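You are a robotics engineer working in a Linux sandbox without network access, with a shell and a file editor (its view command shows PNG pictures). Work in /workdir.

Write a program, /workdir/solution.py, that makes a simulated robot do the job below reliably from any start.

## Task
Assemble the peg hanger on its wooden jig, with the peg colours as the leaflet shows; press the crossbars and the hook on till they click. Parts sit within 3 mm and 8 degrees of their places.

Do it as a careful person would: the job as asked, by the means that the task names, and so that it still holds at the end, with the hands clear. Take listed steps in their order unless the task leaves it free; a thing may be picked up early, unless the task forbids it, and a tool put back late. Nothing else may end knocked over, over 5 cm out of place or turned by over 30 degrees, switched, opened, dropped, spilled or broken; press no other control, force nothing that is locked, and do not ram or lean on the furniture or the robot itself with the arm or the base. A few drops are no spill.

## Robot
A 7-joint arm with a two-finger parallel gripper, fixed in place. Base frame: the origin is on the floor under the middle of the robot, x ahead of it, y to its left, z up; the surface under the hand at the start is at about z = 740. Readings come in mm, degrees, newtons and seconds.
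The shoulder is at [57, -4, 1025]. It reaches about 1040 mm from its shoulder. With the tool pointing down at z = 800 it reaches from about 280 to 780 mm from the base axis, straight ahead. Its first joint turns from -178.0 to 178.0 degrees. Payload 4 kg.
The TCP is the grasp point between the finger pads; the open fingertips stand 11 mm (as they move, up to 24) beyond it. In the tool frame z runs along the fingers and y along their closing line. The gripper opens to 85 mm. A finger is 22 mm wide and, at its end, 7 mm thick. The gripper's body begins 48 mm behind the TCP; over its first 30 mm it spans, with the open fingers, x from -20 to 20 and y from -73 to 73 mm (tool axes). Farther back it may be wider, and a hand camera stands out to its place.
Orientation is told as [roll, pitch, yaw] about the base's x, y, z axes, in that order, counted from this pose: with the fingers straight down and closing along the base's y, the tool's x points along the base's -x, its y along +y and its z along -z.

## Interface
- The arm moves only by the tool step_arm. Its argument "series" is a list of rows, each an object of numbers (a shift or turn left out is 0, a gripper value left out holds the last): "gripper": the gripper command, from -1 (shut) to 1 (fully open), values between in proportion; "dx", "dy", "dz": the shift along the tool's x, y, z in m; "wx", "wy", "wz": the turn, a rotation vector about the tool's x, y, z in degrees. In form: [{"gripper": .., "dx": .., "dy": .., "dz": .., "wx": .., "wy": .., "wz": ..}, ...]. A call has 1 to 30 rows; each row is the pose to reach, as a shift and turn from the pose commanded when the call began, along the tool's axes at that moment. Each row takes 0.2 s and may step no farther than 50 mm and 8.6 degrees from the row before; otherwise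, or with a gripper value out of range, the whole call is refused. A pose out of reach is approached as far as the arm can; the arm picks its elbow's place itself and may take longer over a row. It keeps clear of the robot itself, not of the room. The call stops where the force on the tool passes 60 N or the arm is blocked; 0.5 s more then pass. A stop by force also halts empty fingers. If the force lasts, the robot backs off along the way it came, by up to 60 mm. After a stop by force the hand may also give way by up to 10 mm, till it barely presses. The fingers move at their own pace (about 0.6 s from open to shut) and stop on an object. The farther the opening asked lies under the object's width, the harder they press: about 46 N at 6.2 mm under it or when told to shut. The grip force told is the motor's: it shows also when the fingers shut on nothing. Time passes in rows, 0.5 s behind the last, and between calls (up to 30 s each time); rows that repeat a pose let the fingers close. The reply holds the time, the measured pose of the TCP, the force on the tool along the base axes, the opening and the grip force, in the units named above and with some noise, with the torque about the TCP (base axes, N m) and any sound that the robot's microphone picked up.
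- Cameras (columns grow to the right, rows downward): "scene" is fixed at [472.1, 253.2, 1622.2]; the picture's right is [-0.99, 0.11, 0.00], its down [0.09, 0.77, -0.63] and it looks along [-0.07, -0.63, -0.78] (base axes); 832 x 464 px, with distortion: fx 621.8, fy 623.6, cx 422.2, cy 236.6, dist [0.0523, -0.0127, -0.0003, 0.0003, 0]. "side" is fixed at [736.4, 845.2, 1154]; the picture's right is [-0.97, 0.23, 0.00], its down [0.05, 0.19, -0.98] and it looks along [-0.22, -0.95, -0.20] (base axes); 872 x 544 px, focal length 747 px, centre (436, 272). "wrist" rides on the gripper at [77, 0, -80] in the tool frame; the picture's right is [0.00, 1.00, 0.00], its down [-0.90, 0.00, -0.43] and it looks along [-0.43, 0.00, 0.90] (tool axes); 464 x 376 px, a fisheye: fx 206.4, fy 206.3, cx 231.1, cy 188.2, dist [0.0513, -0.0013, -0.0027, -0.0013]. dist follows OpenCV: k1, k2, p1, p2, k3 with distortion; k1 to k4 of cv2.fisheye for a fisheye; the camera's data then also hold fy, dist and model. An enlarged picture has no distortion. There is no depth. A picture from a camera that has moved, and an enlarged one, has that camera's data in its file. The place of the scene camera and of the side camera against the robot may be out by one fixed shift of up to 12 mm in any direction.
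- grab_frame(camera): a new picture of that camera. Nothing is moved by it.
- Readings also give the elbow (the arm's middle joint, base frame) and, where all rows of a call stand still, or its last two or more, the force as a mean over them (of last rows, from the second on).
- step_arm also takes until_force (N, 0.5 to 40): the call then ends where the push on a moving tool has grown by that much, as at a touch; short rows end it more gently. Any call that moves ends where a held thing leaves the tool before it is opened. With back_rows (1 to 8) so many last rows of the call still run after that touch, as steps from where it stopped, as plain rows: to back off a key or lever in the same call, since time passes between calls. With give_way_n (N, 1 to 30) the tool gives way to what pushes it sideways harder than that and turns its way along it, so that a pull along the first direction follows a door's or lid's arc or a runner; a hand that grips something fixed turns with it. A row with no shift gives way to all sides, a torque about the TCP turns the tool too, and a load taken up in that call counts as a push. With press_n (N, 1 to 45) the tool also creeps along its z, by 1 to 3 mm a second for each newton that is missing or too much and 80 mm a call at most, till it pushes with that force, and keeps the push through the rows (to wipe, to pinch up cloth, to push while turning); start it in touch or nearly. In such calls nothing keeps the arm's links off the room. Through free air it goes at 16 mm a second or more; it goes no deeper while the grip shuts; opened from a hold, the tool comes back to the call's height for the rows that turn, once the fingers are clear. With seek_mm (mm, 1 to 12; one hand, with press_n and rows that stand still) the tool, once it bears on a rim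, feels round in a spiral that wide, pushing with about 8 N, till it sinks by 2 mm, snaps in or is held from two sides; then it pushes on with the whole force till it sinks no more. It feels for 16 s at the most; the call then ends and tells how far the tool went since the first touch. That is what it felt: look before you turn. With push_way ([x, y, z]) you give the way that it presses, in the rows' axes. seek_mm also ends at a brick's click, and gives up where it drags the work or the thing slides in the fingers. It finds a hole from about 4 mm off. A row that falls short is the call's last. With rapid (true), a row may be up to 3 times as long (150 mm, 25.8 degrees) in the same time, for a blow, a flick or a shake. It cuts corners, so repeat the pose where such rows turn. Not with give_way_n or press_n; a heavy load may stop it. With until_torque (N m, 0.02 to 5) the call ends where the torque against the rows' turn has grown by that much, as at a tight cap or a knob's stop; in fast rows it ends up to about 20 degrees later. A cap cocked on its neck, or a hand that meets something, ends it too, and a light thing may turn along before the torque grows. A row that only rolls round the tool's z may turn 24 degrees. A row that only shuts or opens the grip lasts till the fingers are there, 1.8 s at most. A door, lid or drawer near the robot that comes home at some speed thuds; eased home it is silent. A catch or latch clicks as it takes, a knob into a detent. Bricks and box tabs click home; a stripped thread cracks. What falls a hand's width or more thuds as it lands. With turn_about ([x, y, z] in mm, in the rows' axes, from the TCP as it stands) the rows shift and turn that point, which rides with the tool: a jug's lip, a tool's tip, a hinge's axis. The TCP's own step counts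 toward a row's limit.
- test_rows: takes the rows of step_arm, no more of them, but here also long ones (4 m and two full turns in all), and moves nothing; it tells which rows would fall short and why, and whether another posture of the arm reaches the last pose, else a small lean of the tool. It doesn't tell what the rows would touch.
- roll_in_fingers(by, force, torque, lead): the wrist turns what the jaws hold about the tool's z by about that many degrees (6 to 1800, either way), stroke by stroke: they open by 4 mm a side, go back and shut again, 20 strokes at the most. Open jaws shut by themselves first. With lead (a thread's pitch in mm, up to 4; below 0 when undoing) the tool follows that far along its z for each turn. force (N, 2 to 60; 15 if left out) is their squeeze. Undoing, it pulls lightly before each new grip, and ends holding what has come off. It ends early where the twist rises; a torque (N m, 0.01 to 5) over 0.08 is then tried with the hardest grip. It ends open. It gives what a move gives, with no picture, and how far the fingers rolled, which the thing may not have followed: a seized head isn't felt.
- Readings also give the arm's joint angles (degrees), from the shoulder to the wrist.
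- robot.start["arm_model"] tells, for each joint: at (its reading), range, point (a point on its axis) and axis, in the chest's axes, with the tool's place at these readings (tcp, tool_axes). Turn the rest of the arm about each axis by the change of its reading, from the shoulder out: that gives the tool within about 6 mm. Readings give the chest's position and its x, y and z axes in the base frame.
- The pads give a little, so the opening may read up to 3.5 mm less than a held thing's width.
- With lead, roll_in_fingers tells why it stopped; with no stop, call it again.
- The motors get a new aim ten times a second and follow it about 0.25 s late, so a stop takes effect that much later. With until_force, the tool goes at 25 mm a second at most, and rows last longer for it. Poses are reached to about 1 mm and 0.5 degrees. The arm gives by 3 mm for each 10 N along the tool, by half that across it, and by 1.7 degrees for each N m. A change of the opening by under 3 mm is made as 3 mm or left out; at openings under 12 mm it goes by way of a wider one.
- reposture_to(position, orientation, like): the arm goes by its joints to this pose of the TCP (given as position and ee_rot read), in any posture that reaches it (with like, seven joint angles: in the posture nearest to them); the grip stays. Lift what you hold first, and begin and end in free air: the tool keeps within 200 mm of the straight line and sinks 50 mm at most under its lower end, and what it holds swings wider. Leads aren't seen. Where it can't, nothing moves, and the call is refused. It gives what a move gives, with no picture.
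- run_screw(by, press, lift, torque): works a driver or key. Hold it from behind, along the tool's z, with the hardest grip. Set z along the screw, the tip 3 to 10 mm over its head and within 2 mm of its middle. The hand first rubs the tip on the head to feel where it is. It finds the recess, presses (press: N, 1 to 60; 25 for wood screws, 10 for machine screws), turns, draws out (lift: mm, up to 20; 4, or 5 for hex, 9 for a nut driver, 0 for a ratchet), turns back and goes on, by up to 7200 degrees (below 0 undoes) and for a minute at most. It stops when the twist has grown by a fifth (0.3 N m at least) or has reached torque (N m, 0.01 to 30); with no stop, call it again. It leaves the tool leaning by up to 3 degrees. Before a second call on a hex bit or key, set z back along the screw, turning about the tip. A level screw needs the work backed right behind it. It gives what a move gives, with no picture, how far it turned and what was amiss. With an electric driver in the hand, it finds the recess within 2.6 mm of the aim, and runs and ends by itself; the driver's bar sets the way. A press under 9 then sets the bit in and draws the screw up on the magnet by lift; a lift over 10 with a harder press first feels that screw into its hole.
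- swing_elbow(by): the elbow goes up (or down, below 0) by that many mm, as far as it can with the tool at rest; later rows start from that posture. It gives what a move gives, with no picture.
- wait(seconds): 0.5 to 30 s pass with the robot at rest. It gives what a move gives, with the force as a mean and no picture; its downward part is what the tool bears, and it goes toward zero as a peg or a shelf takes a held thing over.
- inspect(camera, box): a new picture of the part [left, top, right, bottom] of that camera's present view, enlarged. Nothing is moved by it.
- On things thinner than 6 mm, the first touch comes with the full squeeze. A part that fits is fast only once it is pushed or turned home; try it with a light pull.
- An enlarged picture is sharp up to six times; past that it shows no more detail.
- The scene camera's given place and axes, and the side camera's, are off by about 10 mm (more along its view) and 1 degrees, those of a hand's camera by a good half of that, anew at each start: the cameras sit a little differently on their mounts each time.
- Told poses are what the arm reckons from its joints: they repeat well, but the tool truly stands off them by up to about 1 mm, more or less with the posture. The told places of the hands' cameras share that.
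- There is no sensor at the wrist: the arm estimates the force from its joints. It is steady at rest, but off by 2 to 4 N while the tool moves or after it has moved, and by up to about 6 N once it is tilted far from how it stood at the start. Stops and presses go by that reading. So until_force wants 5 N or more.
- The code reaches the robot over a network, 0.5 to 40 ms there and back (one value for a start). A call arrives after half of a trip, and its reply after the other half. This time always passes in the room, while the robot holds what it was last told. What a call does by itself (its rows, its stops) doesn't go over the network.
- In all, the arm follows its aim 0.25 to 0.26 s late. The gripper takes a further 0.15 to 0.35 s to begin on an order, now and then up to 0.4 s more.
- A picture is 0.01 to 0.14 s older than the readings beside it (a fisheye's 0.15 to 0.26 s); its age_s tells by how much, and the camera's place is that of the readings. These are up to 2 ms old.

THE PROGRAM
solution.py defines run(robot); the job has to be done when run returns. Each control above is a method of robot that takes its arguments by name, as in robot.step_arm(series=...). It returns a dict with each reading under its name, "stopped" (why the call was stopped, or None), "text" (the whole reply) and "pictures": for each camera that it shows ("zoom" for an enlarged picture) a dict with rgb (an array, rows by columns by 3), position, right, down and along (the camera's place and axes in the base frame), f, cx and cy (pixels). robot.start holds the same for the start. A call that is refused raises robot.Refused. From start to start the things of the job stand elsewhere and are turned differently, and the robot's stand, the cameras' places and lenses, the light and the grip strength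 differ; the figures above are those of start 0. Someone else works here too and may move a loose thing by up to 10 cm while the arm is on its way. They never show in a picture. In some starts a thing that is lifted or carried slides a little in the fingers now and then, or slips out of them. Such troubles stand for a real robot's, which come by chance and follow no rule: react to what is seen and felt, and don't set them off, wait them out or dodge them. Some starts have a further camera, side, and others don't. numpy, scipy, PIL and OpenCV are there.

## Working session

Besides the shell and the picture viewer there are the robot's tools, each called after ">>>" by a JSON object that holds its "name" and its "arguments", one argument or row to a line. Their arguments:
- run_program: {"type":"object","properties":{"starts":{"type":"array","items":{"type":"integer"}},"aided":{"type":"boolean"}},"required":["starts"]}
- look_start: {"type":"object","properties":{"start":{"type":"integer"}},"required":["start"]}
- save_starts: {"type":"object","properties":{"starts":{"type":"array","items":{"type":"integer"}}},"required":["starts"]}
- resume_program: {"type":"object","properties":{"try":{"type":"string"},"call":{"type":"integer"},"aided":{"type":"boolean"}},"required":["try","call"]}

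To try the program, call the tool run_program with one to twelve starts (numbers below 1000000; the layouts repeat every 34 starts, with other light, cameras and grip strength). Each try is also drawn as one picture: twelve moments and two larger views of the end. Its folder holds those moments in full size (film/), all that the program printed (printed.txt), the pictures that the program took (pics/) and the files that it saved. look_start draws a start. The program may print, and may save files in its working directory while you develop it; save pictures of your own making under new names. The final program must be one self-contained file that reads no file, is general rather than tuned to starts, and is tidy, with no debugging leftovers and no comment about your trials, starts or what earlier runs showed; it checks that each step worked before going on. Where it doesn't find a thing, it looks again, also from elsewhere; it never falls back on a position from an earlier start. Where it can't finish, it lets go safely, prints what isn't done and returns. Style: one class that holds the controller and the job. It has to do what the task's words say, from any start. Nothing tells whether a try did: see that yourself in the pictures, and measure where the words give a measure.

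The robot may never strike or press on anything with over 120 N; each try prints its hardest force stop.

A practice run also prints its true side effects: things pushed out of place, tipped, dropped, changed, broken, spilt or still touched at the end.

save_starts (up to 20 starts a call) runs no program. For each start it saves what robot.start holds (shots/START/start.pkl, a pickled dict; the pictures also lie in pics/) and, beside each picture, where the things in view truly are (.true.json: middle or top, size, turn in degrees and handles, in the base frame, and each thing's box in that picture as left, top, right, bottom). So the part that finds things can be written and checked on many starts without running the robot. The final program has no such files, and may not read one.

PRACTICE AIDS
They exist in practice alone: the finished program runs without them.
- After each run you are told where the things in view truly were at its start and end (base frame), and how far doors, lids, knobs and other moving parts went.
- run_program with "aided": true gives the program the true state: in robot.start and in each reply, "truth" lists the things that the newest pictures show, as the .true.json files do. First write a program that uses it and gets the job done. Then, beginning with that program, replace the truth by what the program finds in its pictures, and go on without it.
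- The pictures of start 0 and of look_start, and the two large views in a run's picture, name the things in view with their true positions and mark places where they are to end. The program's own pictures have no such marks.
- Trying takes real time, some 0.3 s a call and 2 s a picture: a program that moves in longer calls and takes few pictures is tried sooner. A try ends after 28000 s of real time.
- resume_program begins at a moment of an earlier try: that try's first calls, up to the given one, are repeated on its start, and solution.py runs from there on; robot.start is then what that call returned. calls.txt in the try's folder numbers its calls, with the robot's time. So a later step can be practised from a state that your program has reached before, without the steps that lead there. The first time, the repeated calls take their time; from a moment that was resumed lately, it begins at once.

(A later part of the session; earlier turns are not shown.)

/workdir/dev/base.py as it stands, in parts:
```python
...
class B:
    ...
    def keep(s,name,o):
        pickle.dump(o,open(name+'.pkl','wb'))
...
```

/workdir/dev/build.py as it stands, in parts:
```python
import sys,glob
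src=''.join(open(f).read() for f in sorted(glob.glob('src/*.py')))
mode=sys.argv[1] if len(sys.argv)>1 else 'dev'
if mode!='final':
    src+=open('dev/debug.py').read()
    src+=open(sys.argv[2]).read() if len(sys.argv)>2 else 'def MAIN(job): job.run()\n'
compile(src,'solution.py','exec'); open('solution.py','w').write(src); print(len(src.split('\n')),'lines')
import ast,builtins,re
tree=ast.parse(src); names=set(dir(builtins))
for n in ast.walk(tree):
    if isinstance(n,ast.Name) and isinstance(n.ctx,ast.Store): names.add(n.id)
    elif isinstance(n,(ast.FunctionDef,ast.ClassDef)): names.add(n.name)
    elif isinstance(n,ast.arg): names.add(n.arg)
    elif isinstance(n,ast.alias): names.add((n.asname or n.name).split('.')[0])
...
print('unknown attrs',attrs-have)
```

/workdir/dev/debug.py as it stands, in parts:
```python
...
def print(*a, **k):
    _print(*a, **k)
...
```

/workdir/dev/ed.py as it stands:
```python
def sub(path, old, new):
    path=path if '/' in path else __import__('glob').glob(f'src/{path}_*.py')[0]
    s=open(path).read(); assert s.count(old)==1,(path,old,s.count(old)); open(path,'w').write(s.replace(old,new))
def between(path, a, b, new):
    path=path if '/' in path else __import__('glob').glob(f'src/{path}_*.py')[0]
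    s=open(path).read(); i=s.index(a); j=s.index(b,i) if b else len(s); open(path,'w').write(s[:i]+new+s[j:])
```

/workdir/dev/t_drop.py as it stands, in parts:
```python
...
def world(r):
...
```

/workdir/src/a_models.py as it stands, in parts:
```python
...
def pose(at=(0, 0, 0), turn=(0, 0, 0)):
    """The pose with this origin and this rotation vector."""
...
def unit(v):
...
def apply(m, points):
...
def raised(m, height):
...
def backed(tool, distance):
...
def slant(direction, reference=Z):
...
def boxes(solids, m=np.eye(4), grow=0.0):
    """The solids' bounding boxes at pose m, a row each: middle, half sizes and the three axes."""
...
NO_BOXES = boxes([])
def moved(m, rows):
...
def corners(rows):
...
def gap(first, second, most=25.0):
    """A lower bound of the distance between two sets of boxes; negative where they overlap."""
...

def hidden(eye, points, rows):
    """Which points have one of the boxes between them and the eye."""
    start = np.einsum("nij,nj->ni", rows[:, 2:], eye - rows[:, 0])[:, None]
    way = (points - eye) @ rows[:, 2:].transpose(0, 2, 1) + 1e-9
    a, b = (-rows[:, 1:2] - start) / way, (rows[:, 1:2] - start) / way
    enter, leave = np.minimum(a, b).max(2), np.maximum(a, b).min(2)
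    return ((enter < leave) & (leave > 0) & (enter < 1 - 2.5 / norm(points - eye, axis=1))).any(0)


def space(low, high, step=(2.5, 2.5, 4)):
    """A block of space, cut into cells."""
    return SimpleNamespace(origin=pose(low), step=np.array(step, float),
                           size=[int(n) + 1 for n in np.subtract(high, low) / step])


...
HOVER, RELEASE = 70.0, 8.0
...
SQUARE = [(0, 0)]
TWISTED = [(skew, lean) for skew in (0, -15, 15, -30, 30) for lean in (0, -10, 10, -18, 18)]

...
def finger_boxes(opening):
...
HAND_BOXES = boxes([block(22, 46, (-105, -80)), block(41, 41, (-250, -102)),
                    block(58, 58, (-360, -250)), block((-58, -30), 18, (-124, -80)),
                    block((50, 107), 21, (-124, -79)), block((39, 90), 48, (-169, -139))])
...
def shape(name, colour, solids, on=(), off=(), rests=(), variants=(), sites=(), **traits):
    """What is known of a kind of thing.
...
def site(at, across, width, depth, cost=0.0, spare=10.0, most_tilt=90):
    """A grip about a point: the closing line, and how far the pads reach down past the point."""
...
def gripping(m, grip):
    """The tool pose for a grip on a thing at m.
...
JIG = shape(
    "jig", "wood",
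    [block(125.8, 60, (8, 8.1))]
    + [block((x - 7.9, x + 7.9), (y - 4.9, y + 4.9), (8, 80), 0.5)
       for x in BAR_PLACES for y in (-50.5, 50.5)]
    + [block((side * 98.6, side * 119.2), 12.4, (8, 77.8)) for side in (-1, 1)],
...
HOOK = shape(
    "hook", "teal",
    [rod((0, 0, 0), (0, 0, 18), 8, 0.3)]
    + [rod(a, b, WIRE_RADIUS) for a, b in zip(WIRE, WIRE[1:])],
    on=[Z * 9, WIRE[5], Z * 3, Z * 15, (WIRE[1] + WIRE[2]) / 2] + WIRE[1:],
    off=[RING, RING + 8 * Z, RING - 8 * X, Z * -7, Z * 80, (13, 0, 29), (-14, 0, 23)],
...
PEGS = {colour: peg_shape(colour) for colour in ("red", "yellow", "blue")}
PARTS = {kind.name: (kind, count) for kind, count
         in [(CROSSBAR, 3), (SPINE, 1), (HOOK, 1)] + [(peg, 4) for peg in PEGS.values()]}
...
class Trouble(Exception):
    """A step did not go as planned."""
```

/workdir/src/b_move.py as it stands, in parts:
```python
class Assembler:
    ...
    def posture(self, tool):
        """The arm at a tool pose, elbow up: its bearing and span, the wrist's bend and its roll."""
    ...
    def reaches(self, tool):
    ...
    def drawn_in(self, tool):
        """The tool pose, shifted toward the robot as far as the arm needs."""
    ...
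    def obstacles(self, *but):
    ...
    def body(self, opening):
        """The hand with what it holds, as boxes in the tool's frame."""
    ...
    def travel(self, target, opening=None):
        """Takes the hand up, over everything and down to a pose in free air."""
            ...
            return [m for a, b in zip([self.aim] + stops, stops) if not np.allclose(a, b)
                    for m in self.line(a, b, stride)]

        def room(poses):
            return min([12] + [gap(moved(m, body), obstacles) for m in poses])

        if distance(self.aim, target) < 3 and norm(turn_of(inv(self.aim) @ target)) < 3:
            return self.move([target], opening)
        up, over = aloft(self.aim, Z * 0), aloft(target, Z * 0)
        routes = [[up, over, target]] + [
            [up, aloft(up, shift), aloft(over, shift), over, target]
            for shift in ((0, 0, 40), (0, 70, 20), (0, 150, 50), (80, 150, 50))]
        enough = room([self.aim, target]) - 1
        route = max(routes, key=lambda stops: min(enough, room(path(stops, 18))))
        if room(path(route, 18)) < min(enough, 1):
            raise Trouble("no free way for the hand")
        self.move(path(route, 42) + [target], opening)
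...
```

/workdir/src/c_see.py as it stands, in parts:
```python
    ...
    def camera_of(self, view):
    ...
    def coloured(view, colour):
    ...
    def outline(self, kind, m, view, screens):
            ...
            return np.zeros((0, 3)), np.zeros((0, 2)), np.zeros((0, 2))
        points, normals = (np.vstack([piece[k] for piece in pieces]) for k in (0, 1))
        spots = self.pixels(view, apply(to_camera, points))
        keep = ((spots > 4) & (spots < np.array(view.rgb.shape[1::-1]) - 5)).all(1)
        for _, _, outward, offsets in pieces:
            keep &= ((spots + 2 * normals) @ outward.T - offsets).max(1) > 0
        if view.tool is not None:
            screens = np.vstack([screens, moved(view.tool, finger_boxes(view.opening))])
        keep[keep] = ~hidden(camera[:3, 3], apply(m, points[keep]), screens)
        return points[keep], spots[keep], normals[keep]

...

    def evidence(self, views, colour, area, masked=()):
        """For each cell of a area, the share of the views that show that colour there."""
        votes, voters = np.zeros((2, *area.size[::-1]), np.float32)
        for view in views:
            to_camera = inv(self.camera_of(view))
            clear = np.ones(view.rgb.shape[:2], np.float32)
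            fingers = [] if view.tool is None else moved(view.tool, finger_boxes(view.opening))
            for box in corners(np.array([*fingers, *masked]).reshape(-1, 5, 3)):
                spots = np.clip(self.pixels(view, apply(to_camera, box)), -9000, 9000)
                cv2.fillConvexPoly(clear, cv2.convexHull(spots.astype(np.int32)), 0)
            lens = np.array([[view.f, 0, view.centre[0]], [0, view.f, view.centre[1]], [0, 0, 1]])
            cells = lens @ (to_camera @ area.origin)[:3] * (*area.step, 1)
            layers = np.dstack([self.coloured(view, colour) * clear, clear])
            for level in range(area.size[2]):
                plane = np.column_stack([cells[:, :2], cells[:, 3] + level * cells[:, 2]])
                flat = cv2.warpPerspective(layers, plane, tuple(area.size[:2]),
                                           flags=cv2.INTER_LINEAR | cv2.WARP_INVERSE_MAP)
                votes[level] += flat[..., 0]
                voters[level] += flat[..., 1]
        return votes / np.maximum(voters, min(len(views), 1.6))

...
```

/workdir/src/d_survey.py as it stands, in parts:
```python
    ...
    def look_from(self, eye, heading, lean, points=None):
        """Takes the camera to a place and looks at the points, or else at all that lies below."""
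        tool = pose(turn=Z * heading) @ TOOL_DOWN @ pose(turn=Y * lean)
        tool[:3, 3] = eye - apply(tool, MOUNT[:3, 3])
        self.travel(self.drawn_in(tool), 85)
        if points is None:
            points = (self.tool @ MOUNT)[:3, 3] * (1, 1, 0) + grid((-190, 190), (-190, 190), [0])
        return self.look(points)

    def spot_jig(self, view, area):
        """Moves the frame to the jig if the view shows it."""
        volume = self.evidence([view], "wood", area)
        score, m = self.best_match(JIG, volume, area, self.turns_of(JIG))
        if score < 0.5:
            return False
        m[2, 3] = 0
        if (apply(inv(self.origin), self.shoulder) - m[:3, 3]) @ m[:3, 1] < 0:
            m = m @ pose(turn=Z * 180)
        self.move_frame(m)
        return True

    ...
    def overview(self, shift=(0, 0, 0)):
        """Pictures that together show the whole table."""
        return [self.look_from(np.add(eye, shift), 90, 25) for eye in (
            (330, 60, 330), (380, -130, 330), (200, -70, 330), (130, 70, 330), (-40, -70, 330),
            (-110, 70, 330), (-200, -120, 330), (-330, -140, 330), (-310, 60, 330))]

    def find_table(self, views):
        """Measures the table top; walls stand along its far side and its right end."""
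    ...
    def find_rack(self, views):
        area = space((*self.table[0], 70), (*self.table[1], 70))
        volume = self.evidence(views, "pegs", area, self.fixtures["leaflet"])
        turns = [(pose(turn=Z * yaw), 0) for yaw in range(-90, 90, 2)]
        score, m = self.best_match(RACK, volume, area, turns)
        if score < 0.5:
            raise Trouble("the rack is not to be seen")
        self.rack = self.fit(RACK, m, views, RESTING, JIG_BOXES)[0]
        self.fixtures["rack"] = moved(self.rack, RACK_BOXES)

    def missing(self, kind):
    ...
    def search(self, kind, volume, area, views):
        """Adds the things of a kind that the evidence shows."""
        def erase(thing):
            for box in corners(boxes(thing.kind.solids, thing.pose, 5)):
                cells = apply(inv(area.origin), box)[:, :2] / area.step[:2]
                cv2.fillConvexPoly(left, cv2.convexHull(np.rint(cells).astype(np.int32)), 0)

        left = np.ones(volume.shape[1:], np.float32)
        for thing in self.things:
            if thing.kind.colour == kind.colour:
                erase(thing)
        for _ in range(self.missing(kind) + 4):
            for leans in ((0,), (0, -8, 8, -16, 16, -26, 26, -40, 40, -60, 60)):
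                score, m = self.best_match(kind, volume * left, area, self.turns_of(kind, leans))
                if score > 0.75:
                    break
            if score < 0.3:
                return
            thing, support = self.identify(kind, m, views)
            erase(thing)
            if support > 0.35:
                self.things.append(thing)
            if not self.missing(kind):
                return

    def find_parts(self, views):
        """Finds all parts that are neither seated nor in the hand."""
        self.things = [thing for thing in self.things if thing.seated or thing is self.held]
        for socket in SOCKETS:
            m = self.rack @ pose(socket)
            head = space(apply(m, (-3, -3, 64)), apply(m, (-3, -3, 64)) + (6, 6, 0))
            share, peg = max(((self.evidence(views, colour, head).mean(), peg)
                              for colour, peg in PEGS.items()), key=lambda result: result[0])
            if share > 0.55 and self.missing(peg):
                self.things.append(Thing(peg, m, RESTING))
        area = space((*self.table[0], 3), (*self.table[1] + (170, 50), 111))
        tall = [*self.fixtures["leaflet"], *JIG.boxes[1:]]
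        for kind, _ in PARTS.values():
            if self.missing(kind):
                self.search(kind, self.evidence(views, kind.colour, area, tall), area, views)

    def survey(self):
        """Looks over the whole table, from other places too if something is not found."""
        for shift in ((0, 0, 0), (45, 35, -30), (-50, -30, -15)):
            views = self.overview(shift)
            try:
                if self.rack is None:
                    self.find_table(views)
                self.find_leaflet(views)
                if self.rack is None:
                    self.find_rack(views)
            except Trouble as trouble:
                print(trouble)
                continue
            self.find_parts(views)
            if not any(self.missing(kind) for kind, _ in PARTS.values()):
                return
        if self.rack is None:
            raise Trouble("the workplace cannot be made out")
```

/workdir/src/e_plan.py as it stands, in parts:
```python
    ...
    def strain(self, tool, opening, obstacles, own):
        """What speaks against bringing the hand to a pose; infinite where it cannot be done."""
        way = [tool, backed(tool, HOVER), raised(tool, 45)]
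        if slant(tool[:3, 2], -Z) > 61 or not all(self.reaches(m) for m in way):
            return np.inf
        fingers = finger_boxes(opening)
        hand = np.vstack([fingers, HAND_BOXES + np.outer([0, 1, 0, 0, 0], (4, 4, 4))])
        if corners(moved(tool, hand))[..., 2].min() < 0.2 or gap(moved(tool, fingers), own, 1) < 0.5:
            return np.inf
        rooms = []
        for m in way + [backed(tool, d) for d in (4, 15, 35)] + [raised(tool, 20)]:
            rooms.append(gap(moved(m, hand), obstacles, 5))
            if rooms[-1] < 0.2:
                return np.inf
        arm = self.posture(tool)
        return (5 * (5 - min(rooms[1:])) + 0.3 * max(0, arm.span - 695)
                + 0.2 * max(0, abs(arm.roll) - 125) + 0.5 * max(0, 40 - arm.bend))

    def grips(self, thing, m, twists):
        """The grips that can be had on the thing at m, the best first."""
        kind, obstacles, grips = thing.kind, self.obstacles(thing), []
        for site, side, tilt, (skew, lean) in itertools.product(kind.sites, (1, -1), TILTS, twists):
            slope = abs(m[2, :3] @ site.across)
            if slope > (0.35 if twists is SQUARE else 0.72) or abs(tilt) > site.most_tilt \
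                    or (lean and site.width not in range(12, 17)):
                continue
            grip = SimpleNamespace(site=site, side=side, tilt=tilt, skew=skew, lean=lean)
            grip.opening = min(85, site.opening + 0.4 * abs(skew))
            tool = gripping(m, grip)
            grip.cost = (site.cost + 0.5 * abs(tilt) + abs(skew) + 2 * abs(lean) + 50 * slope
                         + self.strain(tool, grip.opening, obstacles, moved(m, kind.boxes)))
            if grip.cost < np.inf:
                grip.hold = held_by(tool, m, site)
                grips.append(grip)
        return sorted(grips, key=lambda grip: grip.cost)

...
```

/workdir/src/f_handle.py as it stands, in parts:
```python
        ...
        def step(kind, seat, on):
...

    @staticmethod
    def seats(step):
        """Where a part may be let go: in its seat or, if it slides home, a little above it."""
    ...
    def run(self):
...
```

```bash
cd /workdir && python - <<'E'
exec(open('dev/ed.py').read())
between('a','def hidden(eye','def space(','''def free_share(eye, points, rows):
    """For each point, the share of the way from the eye to it that lies before the first box."""
    shares = np.ones(len(points))
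    for middle, half, axes in zip(rows[:, 0], rows[:, 1], rows[:, 2:]):
        start, way = (axes @ (eye - middle))[:, None], axes @ (points - eye).T + 1e-9
        a, b = (-half[:, None] - start) / way, (half[:, None] - start) / way
        enter, leave = np.minimum(a, b).max(0), np.maximum(a, b).min(0)
        shares = np.where((enter < leave) & (leave > 0), np.minimum(shares, enter), shares)
    return shares


def grown(rows, margin):
    return rows + np.outer([0, 1, 0, 0, 0], np.full(3, margin))


''')
sub('c','''        keep[keep] = ~hidden(camera[:3, 3], apply(m, points[keep]), screens)
''','''        eye, places = camera[:3, 3], apply(m, points[keep])
        keep[keep] = (1 - free_share(eye, places, screens)) * norm(places - eye, axis=1) < 2.5
''')
between('c','    def evidence(','    @staticmethod\n    def best_match','''    def screen(self, views, screens):
        """Notes for each pixel the height below which these boxes hide what lies there."""
        for view in views:
            camera, size = self.camera_of(view), view.rgb.shape[1::-1]
            columns, rows = np.meshgrid(*(np.linspace(1, n - 2, n // 3) for n in size))
            rays = np.dstack([(np.dstack([columns, rows]) - view.centre) / view.f, rows * 0 + 1])
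            eye, ends = camera[:3, 3], apply(camera, 3000 * rays.reshape(-1, 3))
            fingers = NO_BOXES if view.tool is None else moved(view.tool, finger_boxes(view.opening))
            shares = free_share(eye, ends, np.vstack([grown(screens, 1.5), fingers]))
            heights = np.where(shares < 1, eye[2] + shares * (ends[:, 2] - eye[2]), -100)
            view.floor = cv2.resize(np.float32(heights.reshape(rows.shape)), size,
                                    interpolation=cv2.INTER_NEAREST)

    def evidence(self, views, colour, area):
        """For each cell of an area, the share of the views reaching it that show that colour."""
        votes, voters = np.zeros((2, *area.size[::-1]), np.float32)
        for view in views:
            lens = np.array([[view.f, 0, view.centre[0]], [0, view.f, view.centre[1]], [0, 0, 1]])
            cells = lens @ (inv(self.camera_of(view)) @ area.origin)[:3] * (*area.step, 1)
            for level in range(area.size[2]):
                clear = np.float32(view.floor < area.origin[2, 3] + level * area.step[2] + 4)
                plane = np.column_stack([cells[:, :2], cells[:, 3] + level * cells[:, 2]])
                for layer, total in ((self.coloured(view, colour) * clear, votes), (clear, voters)):
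                    total[level] += cv2.warpPerspective(layer, plane, tuple(area.size[:2]),
                                                        flags=cv2.INTER_LINEAR | cv2.WARP_INVERSE_MAP)
        return votes / np.maximum(voters, min(len(views), 1.6))

''')
sub('e','HAND_BOXES + np.outer([0, 1, 0, 0, 0], (4, 4, 4))','grown(HAND_BOXES, 4)')
sub('d','''        self.travel(self.drawn_in(tool), 85)
        if points''','''        tool, walls = self.drawn_in(tool), self.fixtures.get("walls", NO_BOXES)
        while gap(moved(tool, self.body(85)), walls) < 20:
            tool = pose(10 * unit((Y * 100 - tool[:3, 3]) * (1, 1, 0))) @ tool
        self.travel(tool, 85)
        if points''')
sub('d','''        volume = self.evidence([view], "wood", area)''','''        self.screen([view], NO_BOXES)
        volume = self.evidence([view], "wood", area)''')
sub('d','(-330, -140, 330), (-310, 60, 330)','(-310, -140, 330), (-300, 60, 330)')
sub('d','''        volume = self.evidence(views, "pegs", area, self.fixtures["leaflet"])
''','''        self.screen(views, self.fixtures["leaflet"])
        volume = self.evidence(views, "pegs", area)
''')
sub('d','''        for thing in self.things:
            if thing.kind.colour == kind.colour:
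                erase(thing)
''','''        for thing in self.things:
            if thing.kind.colour == kind.colour and not thing.seated and kind not in PEGS.values():
                erase(thing)
''')
sub('d','''        tall = [*self.fixtures["leaflet"], *JIG.boxes[1:]]
        for kind, _ in PARTS.values():
            if self.missing(kind):
                self.search(kind, self.evidence(views, kind.colour, area, tall), area, views)''','''        self.screen(views, self.obstacles())
        for kind, _ in PARTS.values():
            if self.missing(kind):
                self.search(kind, self.evidence(views, kind.colour, area), area, views)''')
sub('d','''            views = self.overview(shift)
''','''            views = self.overview(shift)
            self.screen(views, NO_BOXES)
''')
sub('b','''        up, over = aloft''','''        if gap(moved(target, self.body(opening or self.opening)), obstacles) < -2:
            raise Trouble("no room for the hand")
        up, over = aloft''')
E
cat dev/t_parts.py; grep -n "SURVEY\|PRINT" runs/019_start0/log.txt | head -20
```

```text
exec(open('dev/off.py').read())
import sys
def truth(j,s):
    T={}
    for c in ['scene','wrist','side']:
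        f=f'shots/{s}/pics/000_{c}.true.json'
        if os.path.exists(f):
            for t in json.load(open(f))['things']: T[(t['name'],*t['centre'])]=t
    return [(t['name'],apply(inv(j.origin),t['centre']),t['yaw']-turn_of(j.origin)[2]) for t in T.values()]
if __name__=='__main__':
  ims=[]
  for r in sorted(glob.glob(sys.argv[1])):
    j,V=job_of(r); t=time.time()
    if r<'runs/013':
        j.balance_white(V[4])
        for v in V: v.rgb*=j.balance
    fit0=j.fit; sups=[]
    def fit(kind,*a,**k):
        m,s=fit0(kind,*a,**k); sups.append((kind.name,round(s,2),m)); return m,s
    j.fit=fit
    j.find_table(V); j.find_leaflet(V); j.find_rack(V); j.find_parts(V); T=truth(j,int(r.split('start')[1])%34)
    print(r,j.balance,j.table.ravel(),'leaflet',j.leaflet[:3,3],turn_of(j.leaflet),sups[0][1],'rack',j.rack[:3,3],turn_of(j.rack)[2].round(1),sups[1][1],'n',len(j.things),len(sups),round(time.time()-t,1))
    out=[]
    for th in j.things:
        c=apply(th.pose,th.kind.middle); sup=([s for n,s,m in sups if m is th.pose]+[''])[0]
        if th.kind is HOOK: print('   hook',sup,th.spread is RESTING,c,th.pose[:3,2],th.pose[:3,1]); continue
        n,p,yaw=min(T,key=lambda t:norm(t[1]-c)); dy=(angle(X,th.pose[:3,0],Z)-yaw+90)%180-90
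        if 'peg' in n and norm(c-p)<2 and th.kind.colour in n: continue
        out.append(f'{n[:4]}{"" if th.kind.colour in n or "spine" in n else "!!"} {sup} d{norm((c-p)[:2]):.1f} z{c[2]-p[2]:.1f} y{dy:.0f} t{slant(th.pose[:3,2]):.0f}')
    print('  ',' | '.join(out))
9:#15 SURVEY
63:PRINT the fingers met something near the crossbar
70:#63 SURVEY
288:PRINT the arm was stopped on its way (stopped in row 6: the held thing left the tool; the commanded pose is now the measured one)
303:#255 SURVEY
380:PRINT the arm was stopped on its way (stopped in row 3: the arm was blocked (hand on something outside); the commanded pose is now the measured one)
395:#316 SURVEY
471:PRINT the arm was stopped on its way (stopped in row 3: the arm was blocked (hand on something outside); the commanded pose is now the measured one)
486:#376 SURVEY
562:PRINT the arm was stopped on its way (stopped in row 3: the arm was blocked (hand on something outside); the commanded pose is now the measured one)
578:#437 SURVEY
649:PRINT the arm was stopped on its way (stopped in row 3: the arm was blocked (hand on something outside); the commanded pose is now the measured one)
665:#498 SURVEY
764:PRINT there is no way to take the yellow peg
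781:#582 SURVEY
857:PRINT the arm was stopped on its way (stopped in row 3: the arm was blocked (hand on something outside); the commanded pose is now the measured one)
875:#643 SURVEY
946:PRINT the arm was stopped on its way (stopped in row 3: the arm was blocked (hand on something outside); the commanded pose is now the measured one)
963:#703 SURVEY
1015:PRINT there is no way to take the yellow peg
```

```bash
cd /workdir && python - <<'E'
exec(open('dev/ed.py').read())
sub('d','''        for thing in self.things:
            if thing.kind.colour == kind.colour and not thing.seated and kind not in PEGS.values():
                erase(thing)
''','')
sub('d','''        self.screen(views, self.obstacles())
        for kind, _ in PARTS.values():
            if self.missing(kind):
''','''        for kind, _ in PARTS.values():
            if self.missing(kind):
                self.screen(views, self.obstacles())
''')
sub('dev/t_parts.py','    j.find_table(V);','    j.screen(V,NO_BOXES); j.find_table(V);')
sub('dev/t_drop.py','        j.find_table(V);','        j.screen(V,NO_BOXES); j.find_table(V);')
E
ls runs/*/survey.pkl; time python dev/t_parts.py 'runs/01[12]*'
```

```text
runs/011_start3/survey.pkl
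runs/012_start0/survey.pkl
runs/012_start16/survey.pkl
runs/012_start25/survey.pkl
runs/012_start27/survey.pkl
runs/011_start3 [0.93 0.97 1.11] [-412. -308.  372.  172.] leaflet [-29.47 -82.68   0.  ] [29.56  1.07  3.94] 0.67 rack [-244.95   50.81   -0.03] -0.0 0.79 n 17 14 4.8
   hook 0.86 True [-143.29   14.1     6.36] [-0.25 -0.96 -0.09] [ 0.02  0.08 -1.  ]
   whit 0.95 d1.2 z0.5 y-90 t0 | whit 0.95 d0.4 z0.5 y90 t0 | whit 0.95 d0.8 z0.5 y90 t0 | hang 0.88 d1.2 z1.0 y-0 t0
runs/012_start0 [0.99 1.01 1.  ] [-412. -308.  372.  172.] leaflet [  20.35 -109.44    0.  ] [28.77 -0.08 -0.29] 0.58 rack [-244.74   49.95    0.  ] 0.1 0.75 n 17 14 4.8
   hook 0.94 True [-316.89 -145.05    6.38] [ 0.89  0.46 -0.09] [-0.08 -0.04 -1.  ]
   whit 0.96 d1.3 z0.6 y-90 t0 | whit 0.96 d0.5 z0.6 y90 t0 | whit 0.75 d1.7 z0.6 y-90 t0 | hang 0.91 d1.4 z1.1 y-0 t0
runs/012_start16 [1.01 0.98 1.01] [-412. -308.  372.  172.] leaflet [  62.25 -113.2     0.  ] [29.12 -0.46 -1.67] 0.59 rack [-244.86   51.53    0.  ] -0.3 0.7 n 17 14 4.8
   hook 0.85 True [-354.38  -26.36    6.37] [-0.53  0.84 -0.09] [ 0.05 -0.07 -1.  ]
   whit 0.96 d0.9 z-0.2 y90 t0 | whit 0.92 d0.4 z-0.2 y-89 t0 | whit 0.79 d1.1 z-0.2 y-90 t0 | hang 0.79 d0.6 z0.3 y1 t0
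runs/012_start25 [0.95 0.98 1.08] [-412. -308.  372.  172.] leaflet [ -41.33 -103.09    0.  ] [29.3   0.07  0.24] 0.72 rack [-244.8    49.61   -0.02] 0.1 0.78 n 17 14 4.4
   hook 0.72 True [-209.49  157.88    6.37] [-0.69  0.72 -0.09] [ 0.06 -0.06 -1.  ]
   whit 0.93 d0.6 z-0.6 y-90 t0 | whit 0.97 d1.1 z-0.6 y-90 t0 | whit 0.97 d1.1 z-0.6 y-90 t0 | hang 0.95 d1.2 z-0.2 y-0 t0
runs/012_start27 [0.95 1.01 1.04] [-416. -308.  372.  172.] leaflet [  20.07 -110.46    0.  ] [27.94 -0.18 -0.61] 0.48 rack [-245.71   51.84    0.  ] -0.3 0.73 n 17 14 5.0
   hook 0.69 True [  9.95 -80.12   6.37] [-0.99 -0.06 -0.09] [ 0.09  0.   -1.  ]
   blue  d2.1 z0.0 y0 t0 | red   d2.2 z-0.0 y0 t0 | blue  d2.3 z0.0 y0 t0 | yell  d2.1 z-0.0 y0 t0 | red   d2.1 z-0.0 y0 t0 | whit 0.85 d1.2 z-0.1 y-89 t0 | whit 0.95 d1.9 z-0.0 y-90 t0 | whit 0.76 d2.2 z-0.0 y-89 t0 | hang 0.93 d1.2 z0.5 y1 t0
real	0m24.735s
user	0m24.231s
sys	0m0.370s
```

```bash
cd /workdir && cat > dev/why.py <<'E'
exec(open('dev/t_drop.py').read().split("if __name__")[0])
def why(j,tool,opening,obst,own,names=None):
    way=[tool,backed(tool,HOVER),raised(tool,45)]
    if slant(tool[:3,2],-Z)>61: return 'slant'
    if not all(j.reaches(m) for m in way):
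        a=[j.posture(m) for m in way]; return f'reach span {max(x.span for x in a):.0f} bend {min(x.bend for x in a):.0f}-{max(x.bend for x in a):.0f} roll {a[0].roll:.0f}'
    f=finger_boxes(opening); hand=np.vstack([f,grown(HAND_BOXES,4)])
    lo=corners(moved(tool,hand))[...,2].min(1)
    if lo.min()<0.2: return f'table box{lo.argmin()} {lo.min():.1f}'
    if gap(moved(tool,f),own,1)<0.5: return 'own'
    for k,m in enumerate(way+[backed(tool,d) for d in (4,15,35)]+[raised(tool,20)]):
        h=moved(m,hand)
        if gap(h,obst,5)<0.2:
            g,a,b=min((gap(h[a:a+1],obst[b:b+1],5),a,b) for a in range(len(h)) for b in range(len(obst)))
            return f'way{k} hand{a} obst{obst[b][0].round()} {g:.1f}'
    return 'ok'
if __name__=='__main__':
    j,steps=world('runs/012_start27'); h=next(x for x in j.things if x.kind is HOOK); print(h.pose.round(2), j.leaflet[:3,3])
    ob=j.obstacles(h)
    for k,s in enumerate(HOOK.sites[:3]):
      for side in (1,-1):
        for tilt,lean in ((0,0),(0,10),(0,-10),(10,0),(-10,0),(20,0),(-20,0)):
            g=SimpleNamespace(site=s,side=side,tilt=tilt,skew=0,lean=lean); t=gripping(h.pose,g)
            print(k,side,tilt,lean,t[:3,3].round(),why(j,t,s.opening,ob,moved(h.pose,HOOK.boxes)))
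E
python dev/why.py
```

```text
[[ -0.06   0.09  -0.99  45.75]
 [  1.     0.    -0.06 -78.  ]
 [  0.    -1.    -0.09   9.51]
 [  0.     0.     0.     1.  ]] [  20.07 -110.46    0.  ]
0 1 0 0 [ 36. -79.  27.] reach span 735 bend 84-96 roll -92
0 1 0 10 [ 36. -75.  29.] way0 hand5 obst[0. 0. 4.] -2.2
0 1 0 -10 [ 36. -82.  29.] reach span 802 bend 104-108 roll -92
0 1 10 0 [ 39. -78.  28.] reach span 739 bend 87-100 roll -97
0 1 -10 0 [ 32. -79.  28.] reach span 735 bend 84-97 roll -86
0 1 20 0 [ 41. -78.  29.] reach span 748 bend 96-101 roll -99
0 1 -20 0 [ 31. -79.  29.] reach span 740 bend 87-100 roll -82
0 -1 0 0 [ 36. -79.  27.] reach span 735 bend 84-96 roll 88
0 -1 0 10 [ 36. -82.  29.] reach span 802 bend 104-108 roll 88
0 -1 0 -10 [ 36. -75.  29.] way0 hand1 obst[0. 0. 4.] -2.2
0 -1 10 0 [ 32. -79.  28.] reach span 735 bend 84-97 roll 94
0 -1 -10 0 [ 39. -78.  28.] reach span 739 bend 87-100 roll 83
0 -1 20 0 [ 31. -79.  29.] reach span 740 bend 87-100 roll 98
0 -1 -20 0 [ 41. -78.  29.] reach span 748 bend 96-101 roll 81
1 1 0 0 [ 29. -79.  25.] reach span 734 bend 83-95 roll -91
1 1 0 10 [ 29. -76.  28.] way0 hand6 obst[0. 0. 4.] -2.2
1 1 0 -10 [ 29. -82.  28.] reach span 802 bend 103-108 roll -91
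1 1 10 0 [ 32. -79.  27.] reach span 738 bend 86-100 roll -97
1 1 -10 0 [ 26. -79.  27.] reach span 735 bend 84-98 roll -86
1 1 20 0 [ 35. -79.  27.] reach span 747 bend 96-101 roll -99
1 1 -20 0 [ 23. -79.  27.] reach span 741 bend 88-100 roll -81
1 -1 0 0 [ 29. -79.  25.] reach span 734 bend 83-95 roll 89
1 -1 0 10 [ 29. -82.  28.] reach span 802 bend 103-108 roll 89
1 -1 0 -10 [ 29. -76.  28.] way0 hand2 obst[0. 0. 4.] -2.2
1 -1 10 0 [ 26. -79.  27.] reach span 735 bend 84-98 roll 94
1 -1 -10 0 [ 32. -79.  27.] reach span 738 bend 86-100 roll 83
1 -1 20 0 [ 23. -79.  27.] reach span 741 bend 88-100 roll 99
1 -1 -20 0 [ 35. -79.  27.] reach span 747 bend 96-101 roll 81
2 1 0 0 [ 22. -79.  27.] reach span 734 bend 83-96 roll 179
2 1 0 10 [ 25. -79.  29.] reach span 738 bend 86-100 roll 174
2 1 0 -10 [ 18. -80.  29.] reach span 736 bend 85-100 roll -175
2 1 10 0 [ 22. -83.  28.] reach span 802 bend 104-108 roll 179
2 1 -10 0 [ 22. -76.  28.] reach span 673 bend 55-61 roll 179
2 1 20 0 [ 22. -83.  29.] reach span 863 bend 112-117 roll 179
2 1 -20 0 [ 22. -76.  29.] reach span 620 bend 34-39 roll 179
2 -1 0 0 [ 22. -79.  27.] reach span 734 bend 83-96 roll -1
2 -1 0 10 [ 18. -80.  29.] reach span 736 bend 85-100 roll 5
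2 -1 0 -10 [ 25. -79.  29.] reach span 738 bend 86-100 roll -6
2 -1 10 0 [ 22. -76.  28.] own
2 -1 -10 0 [ 22. -83.  28.] reach span 802 bend 104-108 roll -1
2 -1 20 0 [ 22. -76.  29.] own
2 -1 -20 0 [ 22. -83.  29.] reach span 863 bend 112-117 roll -1
```

```bash
cd /workdir && python - <<'E'
exec(open('dev/ed.py').read())
sub('a','for lean in (0, -10, 10, -18, 18)]','for lean in (0, -4, 4, -10, 10, -18, 18)]')
sub('e','(lean and site.width not in range(12, 17))','(abs(lean) > 4 and site.width not in range(12, 17))')
E
python dev/t_drop.py
cat > dev/m_hook.py <<'E'
def MAIN(job):
    global SETBACKS
    SETBACKS=3
    steps=job.steps
    job.steps=lambda c:[s for s in steps(c) if not s.kind.slides]
    job.run()
E
python dev/build.py dev dev/m_hook.py
```

```text
[[ -0.06   0.09  -0.99  45.75]
 [  1.     0.    -0.06 -78.  ]
 [  0.    -1.    -0.09   9.51]
 [  0.     0.     0.     1.  ]] [  20.07 -110.46    0.  ]
detour(0) NONE
5
detour(107) at[ 0.  0. 62.] w16 d4.5 s1 t-42 k-15 l0 c58 -> [252.  12.   0.] z[0. 0. 1.]
direct at[ 0.  0. 62.] w12 d2.5 s1 t0 k0 l0 c0 -> [ 0. 33. 31.] z[0. 0. 1.]
3
detour(104) at[ 0.  0. 62.] w12 d6.5 s-1 t-42 k-15 l0 c53 -> [252.  12.   0.] z[0. 0. 1.]
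direct at[ 0.  0. 62.] w12 d2.5 s1 t0 k0 l0 c0 -> [ 0. 33. 31.] z[0. 0. 1.]
3
1478 lines
unknown names set()
unknown attrs set()
```

```bash
cd /workdir && sed -i 's/for tilt,lean in .*/for tilt,lean in ((0,4),(0,-4),(10,4),(10,-4),(-10,4),(-10,-4)):/; s/HOOK.sites\[:3\]/HOOK.sites[:2]/' dev/why.py && python dev/why.py | grep -v "span 7[5-9]"; python - <<'E'
exec(open('dev/t_drop.py').read().split("if __name__")[0])
j,steps=world('runs/012_start27'); print(j.shoulder, apply(inv(j.origin),j.shoulder))
E
```

```text
[[ -0.06   0.09  -0.99  45.75]
 [  1.     0.    -0.06 -78.  ]
 [  0.    -1.    -0.09   9.51]
 [  0.     0.     0.     1.  ]] [  20.07 -110.46    0.  ]
0 1 0 4 [ 36. -77.  28.] way0 hand5 obst[0. 0. 4.] -2.5
0 1 10 4 [ 39. -77.  29.] way0 hand5 obst[0. 0. 4.] -2.5
0 1 -10 4 [ 32. -77.  29.] way0 hand0 obst[  0. -50.  44.] -7.0
0 -1 0 -4 [ 36. -77.  28.] way0 hand1 obst[0. 0. 4.] -2.5
0 -1 10 -4 [ 32. -77.  29.] way0 hand0 obst[  0. -50.  44.] -7.0
0 -1 -10 -4 [ 39. -77.  29.] way0 hand1 obst[0. 0. 4.] -2.5
1 1 0 4 [ 29. -78.  26.] way0 hand5 obst[0. 0. 4.] -2.1
1 1 10 4 [ 32. -77.  27.] way0 hand5 obst[0. 0. 4.] -2.1
1 1 -10 4 [ 25. -78.  27.] way0 hand8 obst[  0. -50.  44.] -11.8
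1 -1 0 -4 [ 29. -78.  26.] way0 hand1 obst[0. 0. 4.] -2.1
1 -1 10 -4 [ 25. -78.  27.] way0 hand4 obst[  0. -50.  44.] -11.8
1 -1 -10 -4 [ 32. -77.  27.] way0 hand1 obst[0. 0. 4.] -2.1
[  59.9    0.1 1024.8] [-27.91 643.12 284.83]
```

>>> {"name": "run_program", "arguments": {
  "starts": [0,3]
}}

```text
start 0: the program ran to its end; ended at 281 s after 172 calls; force stops 0; side effects: none; picture: runs/020_start0/film.png
truly, at the start (base frame, mm): hanger spine middle [721.0, -228.0, 754.0], turned 172.0 degrees; red peg middle [202.0, -555.0, 779.0], turned -135.0 degrees; red peg middle [202.0, -498.0, 779.0], turned -135.0 degrees; red peg middle [173.0, -640.0, 779.0], turned -135.0 degrees; red peg middle [173.0, -583.0, 779.0], turned -135.0 degrees; yellow peg middle [117.0, -583.0, 779.0], turned -135.0 degrees; yellow peg middle [258.0, -555.0, 779.0], turned -135.0 degrees; yellow peg middle [173.0, -527.0, 779.0], turned -135.0 degrees; yellow peg middle [202.0, -612.0, 779.0], turned -135.0 degrees; blue peg middle [230.0, -583.0, 779.0], turned -135.0 degrees; blue peg middle [145.0, -555.0, 779.0], turned -135.0 degrees; blue peg middle [230.0, -527.0, 779.0], turned -135.0 degrees; blue peg middle [145.0, -612.0, 779.0], turned -135.0 degrees; white crossbar middle [339.0, -333.0, 744.0], turned -34.0 degrees; white crossbar middle [493.0, -238.0, 744.0], turned -155.0 degrees; white crossbar middle [598.0, -254.0, 744.0], turned -135.0 degrees
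truly, at the end (base frame, mm): hanger spine middle [396.0, -432.0, 824.0], turned 45.0 degrees; red peg middle [202.0, -555.0, 779.0], turned -135.0 degrees; red peg middle [202.0, -498.0, 779.0], turned -135.0 degrees; red peg middle [173.0, -640.0, 779.0], turned -135.0 degrees; red peg middle [173.0, -583.0, 779.0], turned -135.0 degrees; yellow peg middle [117.0, -583.0, 779.0], turned -135.0 degrees; yellow peg middle [258.0, -555.0, 779.0], turned -135.0 degrees; yellow peg middle [173.0, -527.0, 779.0], turned -135.0 degrees; yellow peg middle [202.0, -612.0, 779.0], turned -135.0 degrees; blue peg middle [230.0, -583.0, 779.0], turned -135.0 degrees; blue peg middle [145.0, -555.0, 779.0], turned -135.0 degrees; blue peg middle [230.0, -527.0, 779.0], turned -135.0 degrees; blue peg middle [145.0, -612.0, 779.0], turned -135.0 degrees; white crossbar middle [343.0, -485.0, 824.0], turned -135.0 degrees; white crossbar middle [396.0, -432.0, 824.0], turned -135.0 degrees; white crossbar middle [449.0, -379.0, 824.0], turned -135.0 degrees
The hanger is assembled.
calls 172 cpu 12 clock 280.8

start 3: the program ran to its end; ended at 420 s after 241 calls; force stops 0; side effects: none; picture: runs/020_start3/film.png
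truly, at the start (base frame, mm): hanger spine middle [809.0, -162.0, 754.0], turned 124.0 degrees; red peg middle [343.0, -484.0, 779.0], turned -135.0 degrees; red peg middle [343.0, -428.0, 779.0], turned -135.0 degrees; red peg middle [315.0, -569.0, 779.0], turned -135.0 degrees; red peg middle [315.0, -513.0, 779.0], turned -135.0 degrees; yellow peg middle [258.0, -513.0, 779.0], turned -135.0 degrees; yellow peg middle [400.0, -484.0, 779.0], turned -135.0 degrees; yellow peg middle [315.0, -456.0, 779.0], turned -135.0 degrees; yellow peg middle [343.0, -541.0, 779.0], turned -135.0 degrees; blue peg middle [371.0, -513.0, 779.0], turned -135.0 degrees; blue peg middle [287.0, -484.0, 779.0], turned -135.0 degrees; blue peg middle [371.0, -456.0, 779.0], turned -135.0 degrees; blue peg middle [287.0, -541.0, 779.0], turned -135.0 degrees; white crossbar middle [616.0, -201.0, 744.0], turned 37.0 degrees; white crossbar middle [690.0, -185.0, 744.0], turned -138.0 degrees; white crossbar middle [779.0, -218.0, 744.0], turned -135.0 degrees
truly, at the end (base frame, mm): hanger spine middle [538.0, -360.0, 824.0], turned 45.0 degrees; red peg middle [343.0, -484.0, 779.0], turned -135.0 degrees; red peg middle [343.0, -428.0, 779.0], turned -135.0 degrees; red peg middle [315.0, -569.0, 779.0], turned -135.0 degrees; red peg middle [315.0, -513.0, 779.0], turned -135.0 degrees; yellow peg middle [258.0, -513.0, 779.0], turned -135.0 degrees; yellow peg middle [400.0, -484.0, 779.0], turned -135.0 degrees; yellow peg middle [315.0, -456.0, 779.0], turned -135.0 degrees; yellow peg middle [343.0, -541.0, 779.0], turned -135.0 degrees; blue peg middle [371.0, -513.0, 779.0], turned -135.0 degrees; blue peg middle [287.0, -484.0, 779.0], turned -135.0 degrees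; blue peg middle [371.0, -456.0, 779.0], turned -135.0 degrees; blue peg middle [287.0, -541.0, 779.0], turned -135.0 degrees; white crossbar middle [591.0, -307.0, 824.0], turned 45.0 degrees; white crossbar middle [538.0, -360.0, 824.0], turned -135.0 degrees; white crossbar middle [485.0, -413.0, 824.0], turned -135.0 degrees
the spine is not where it should be
the arm does not reach its aim
the arm does not reach its aim
The hanger is assembled.
calls 241 cpu 22 clock 419.8
```

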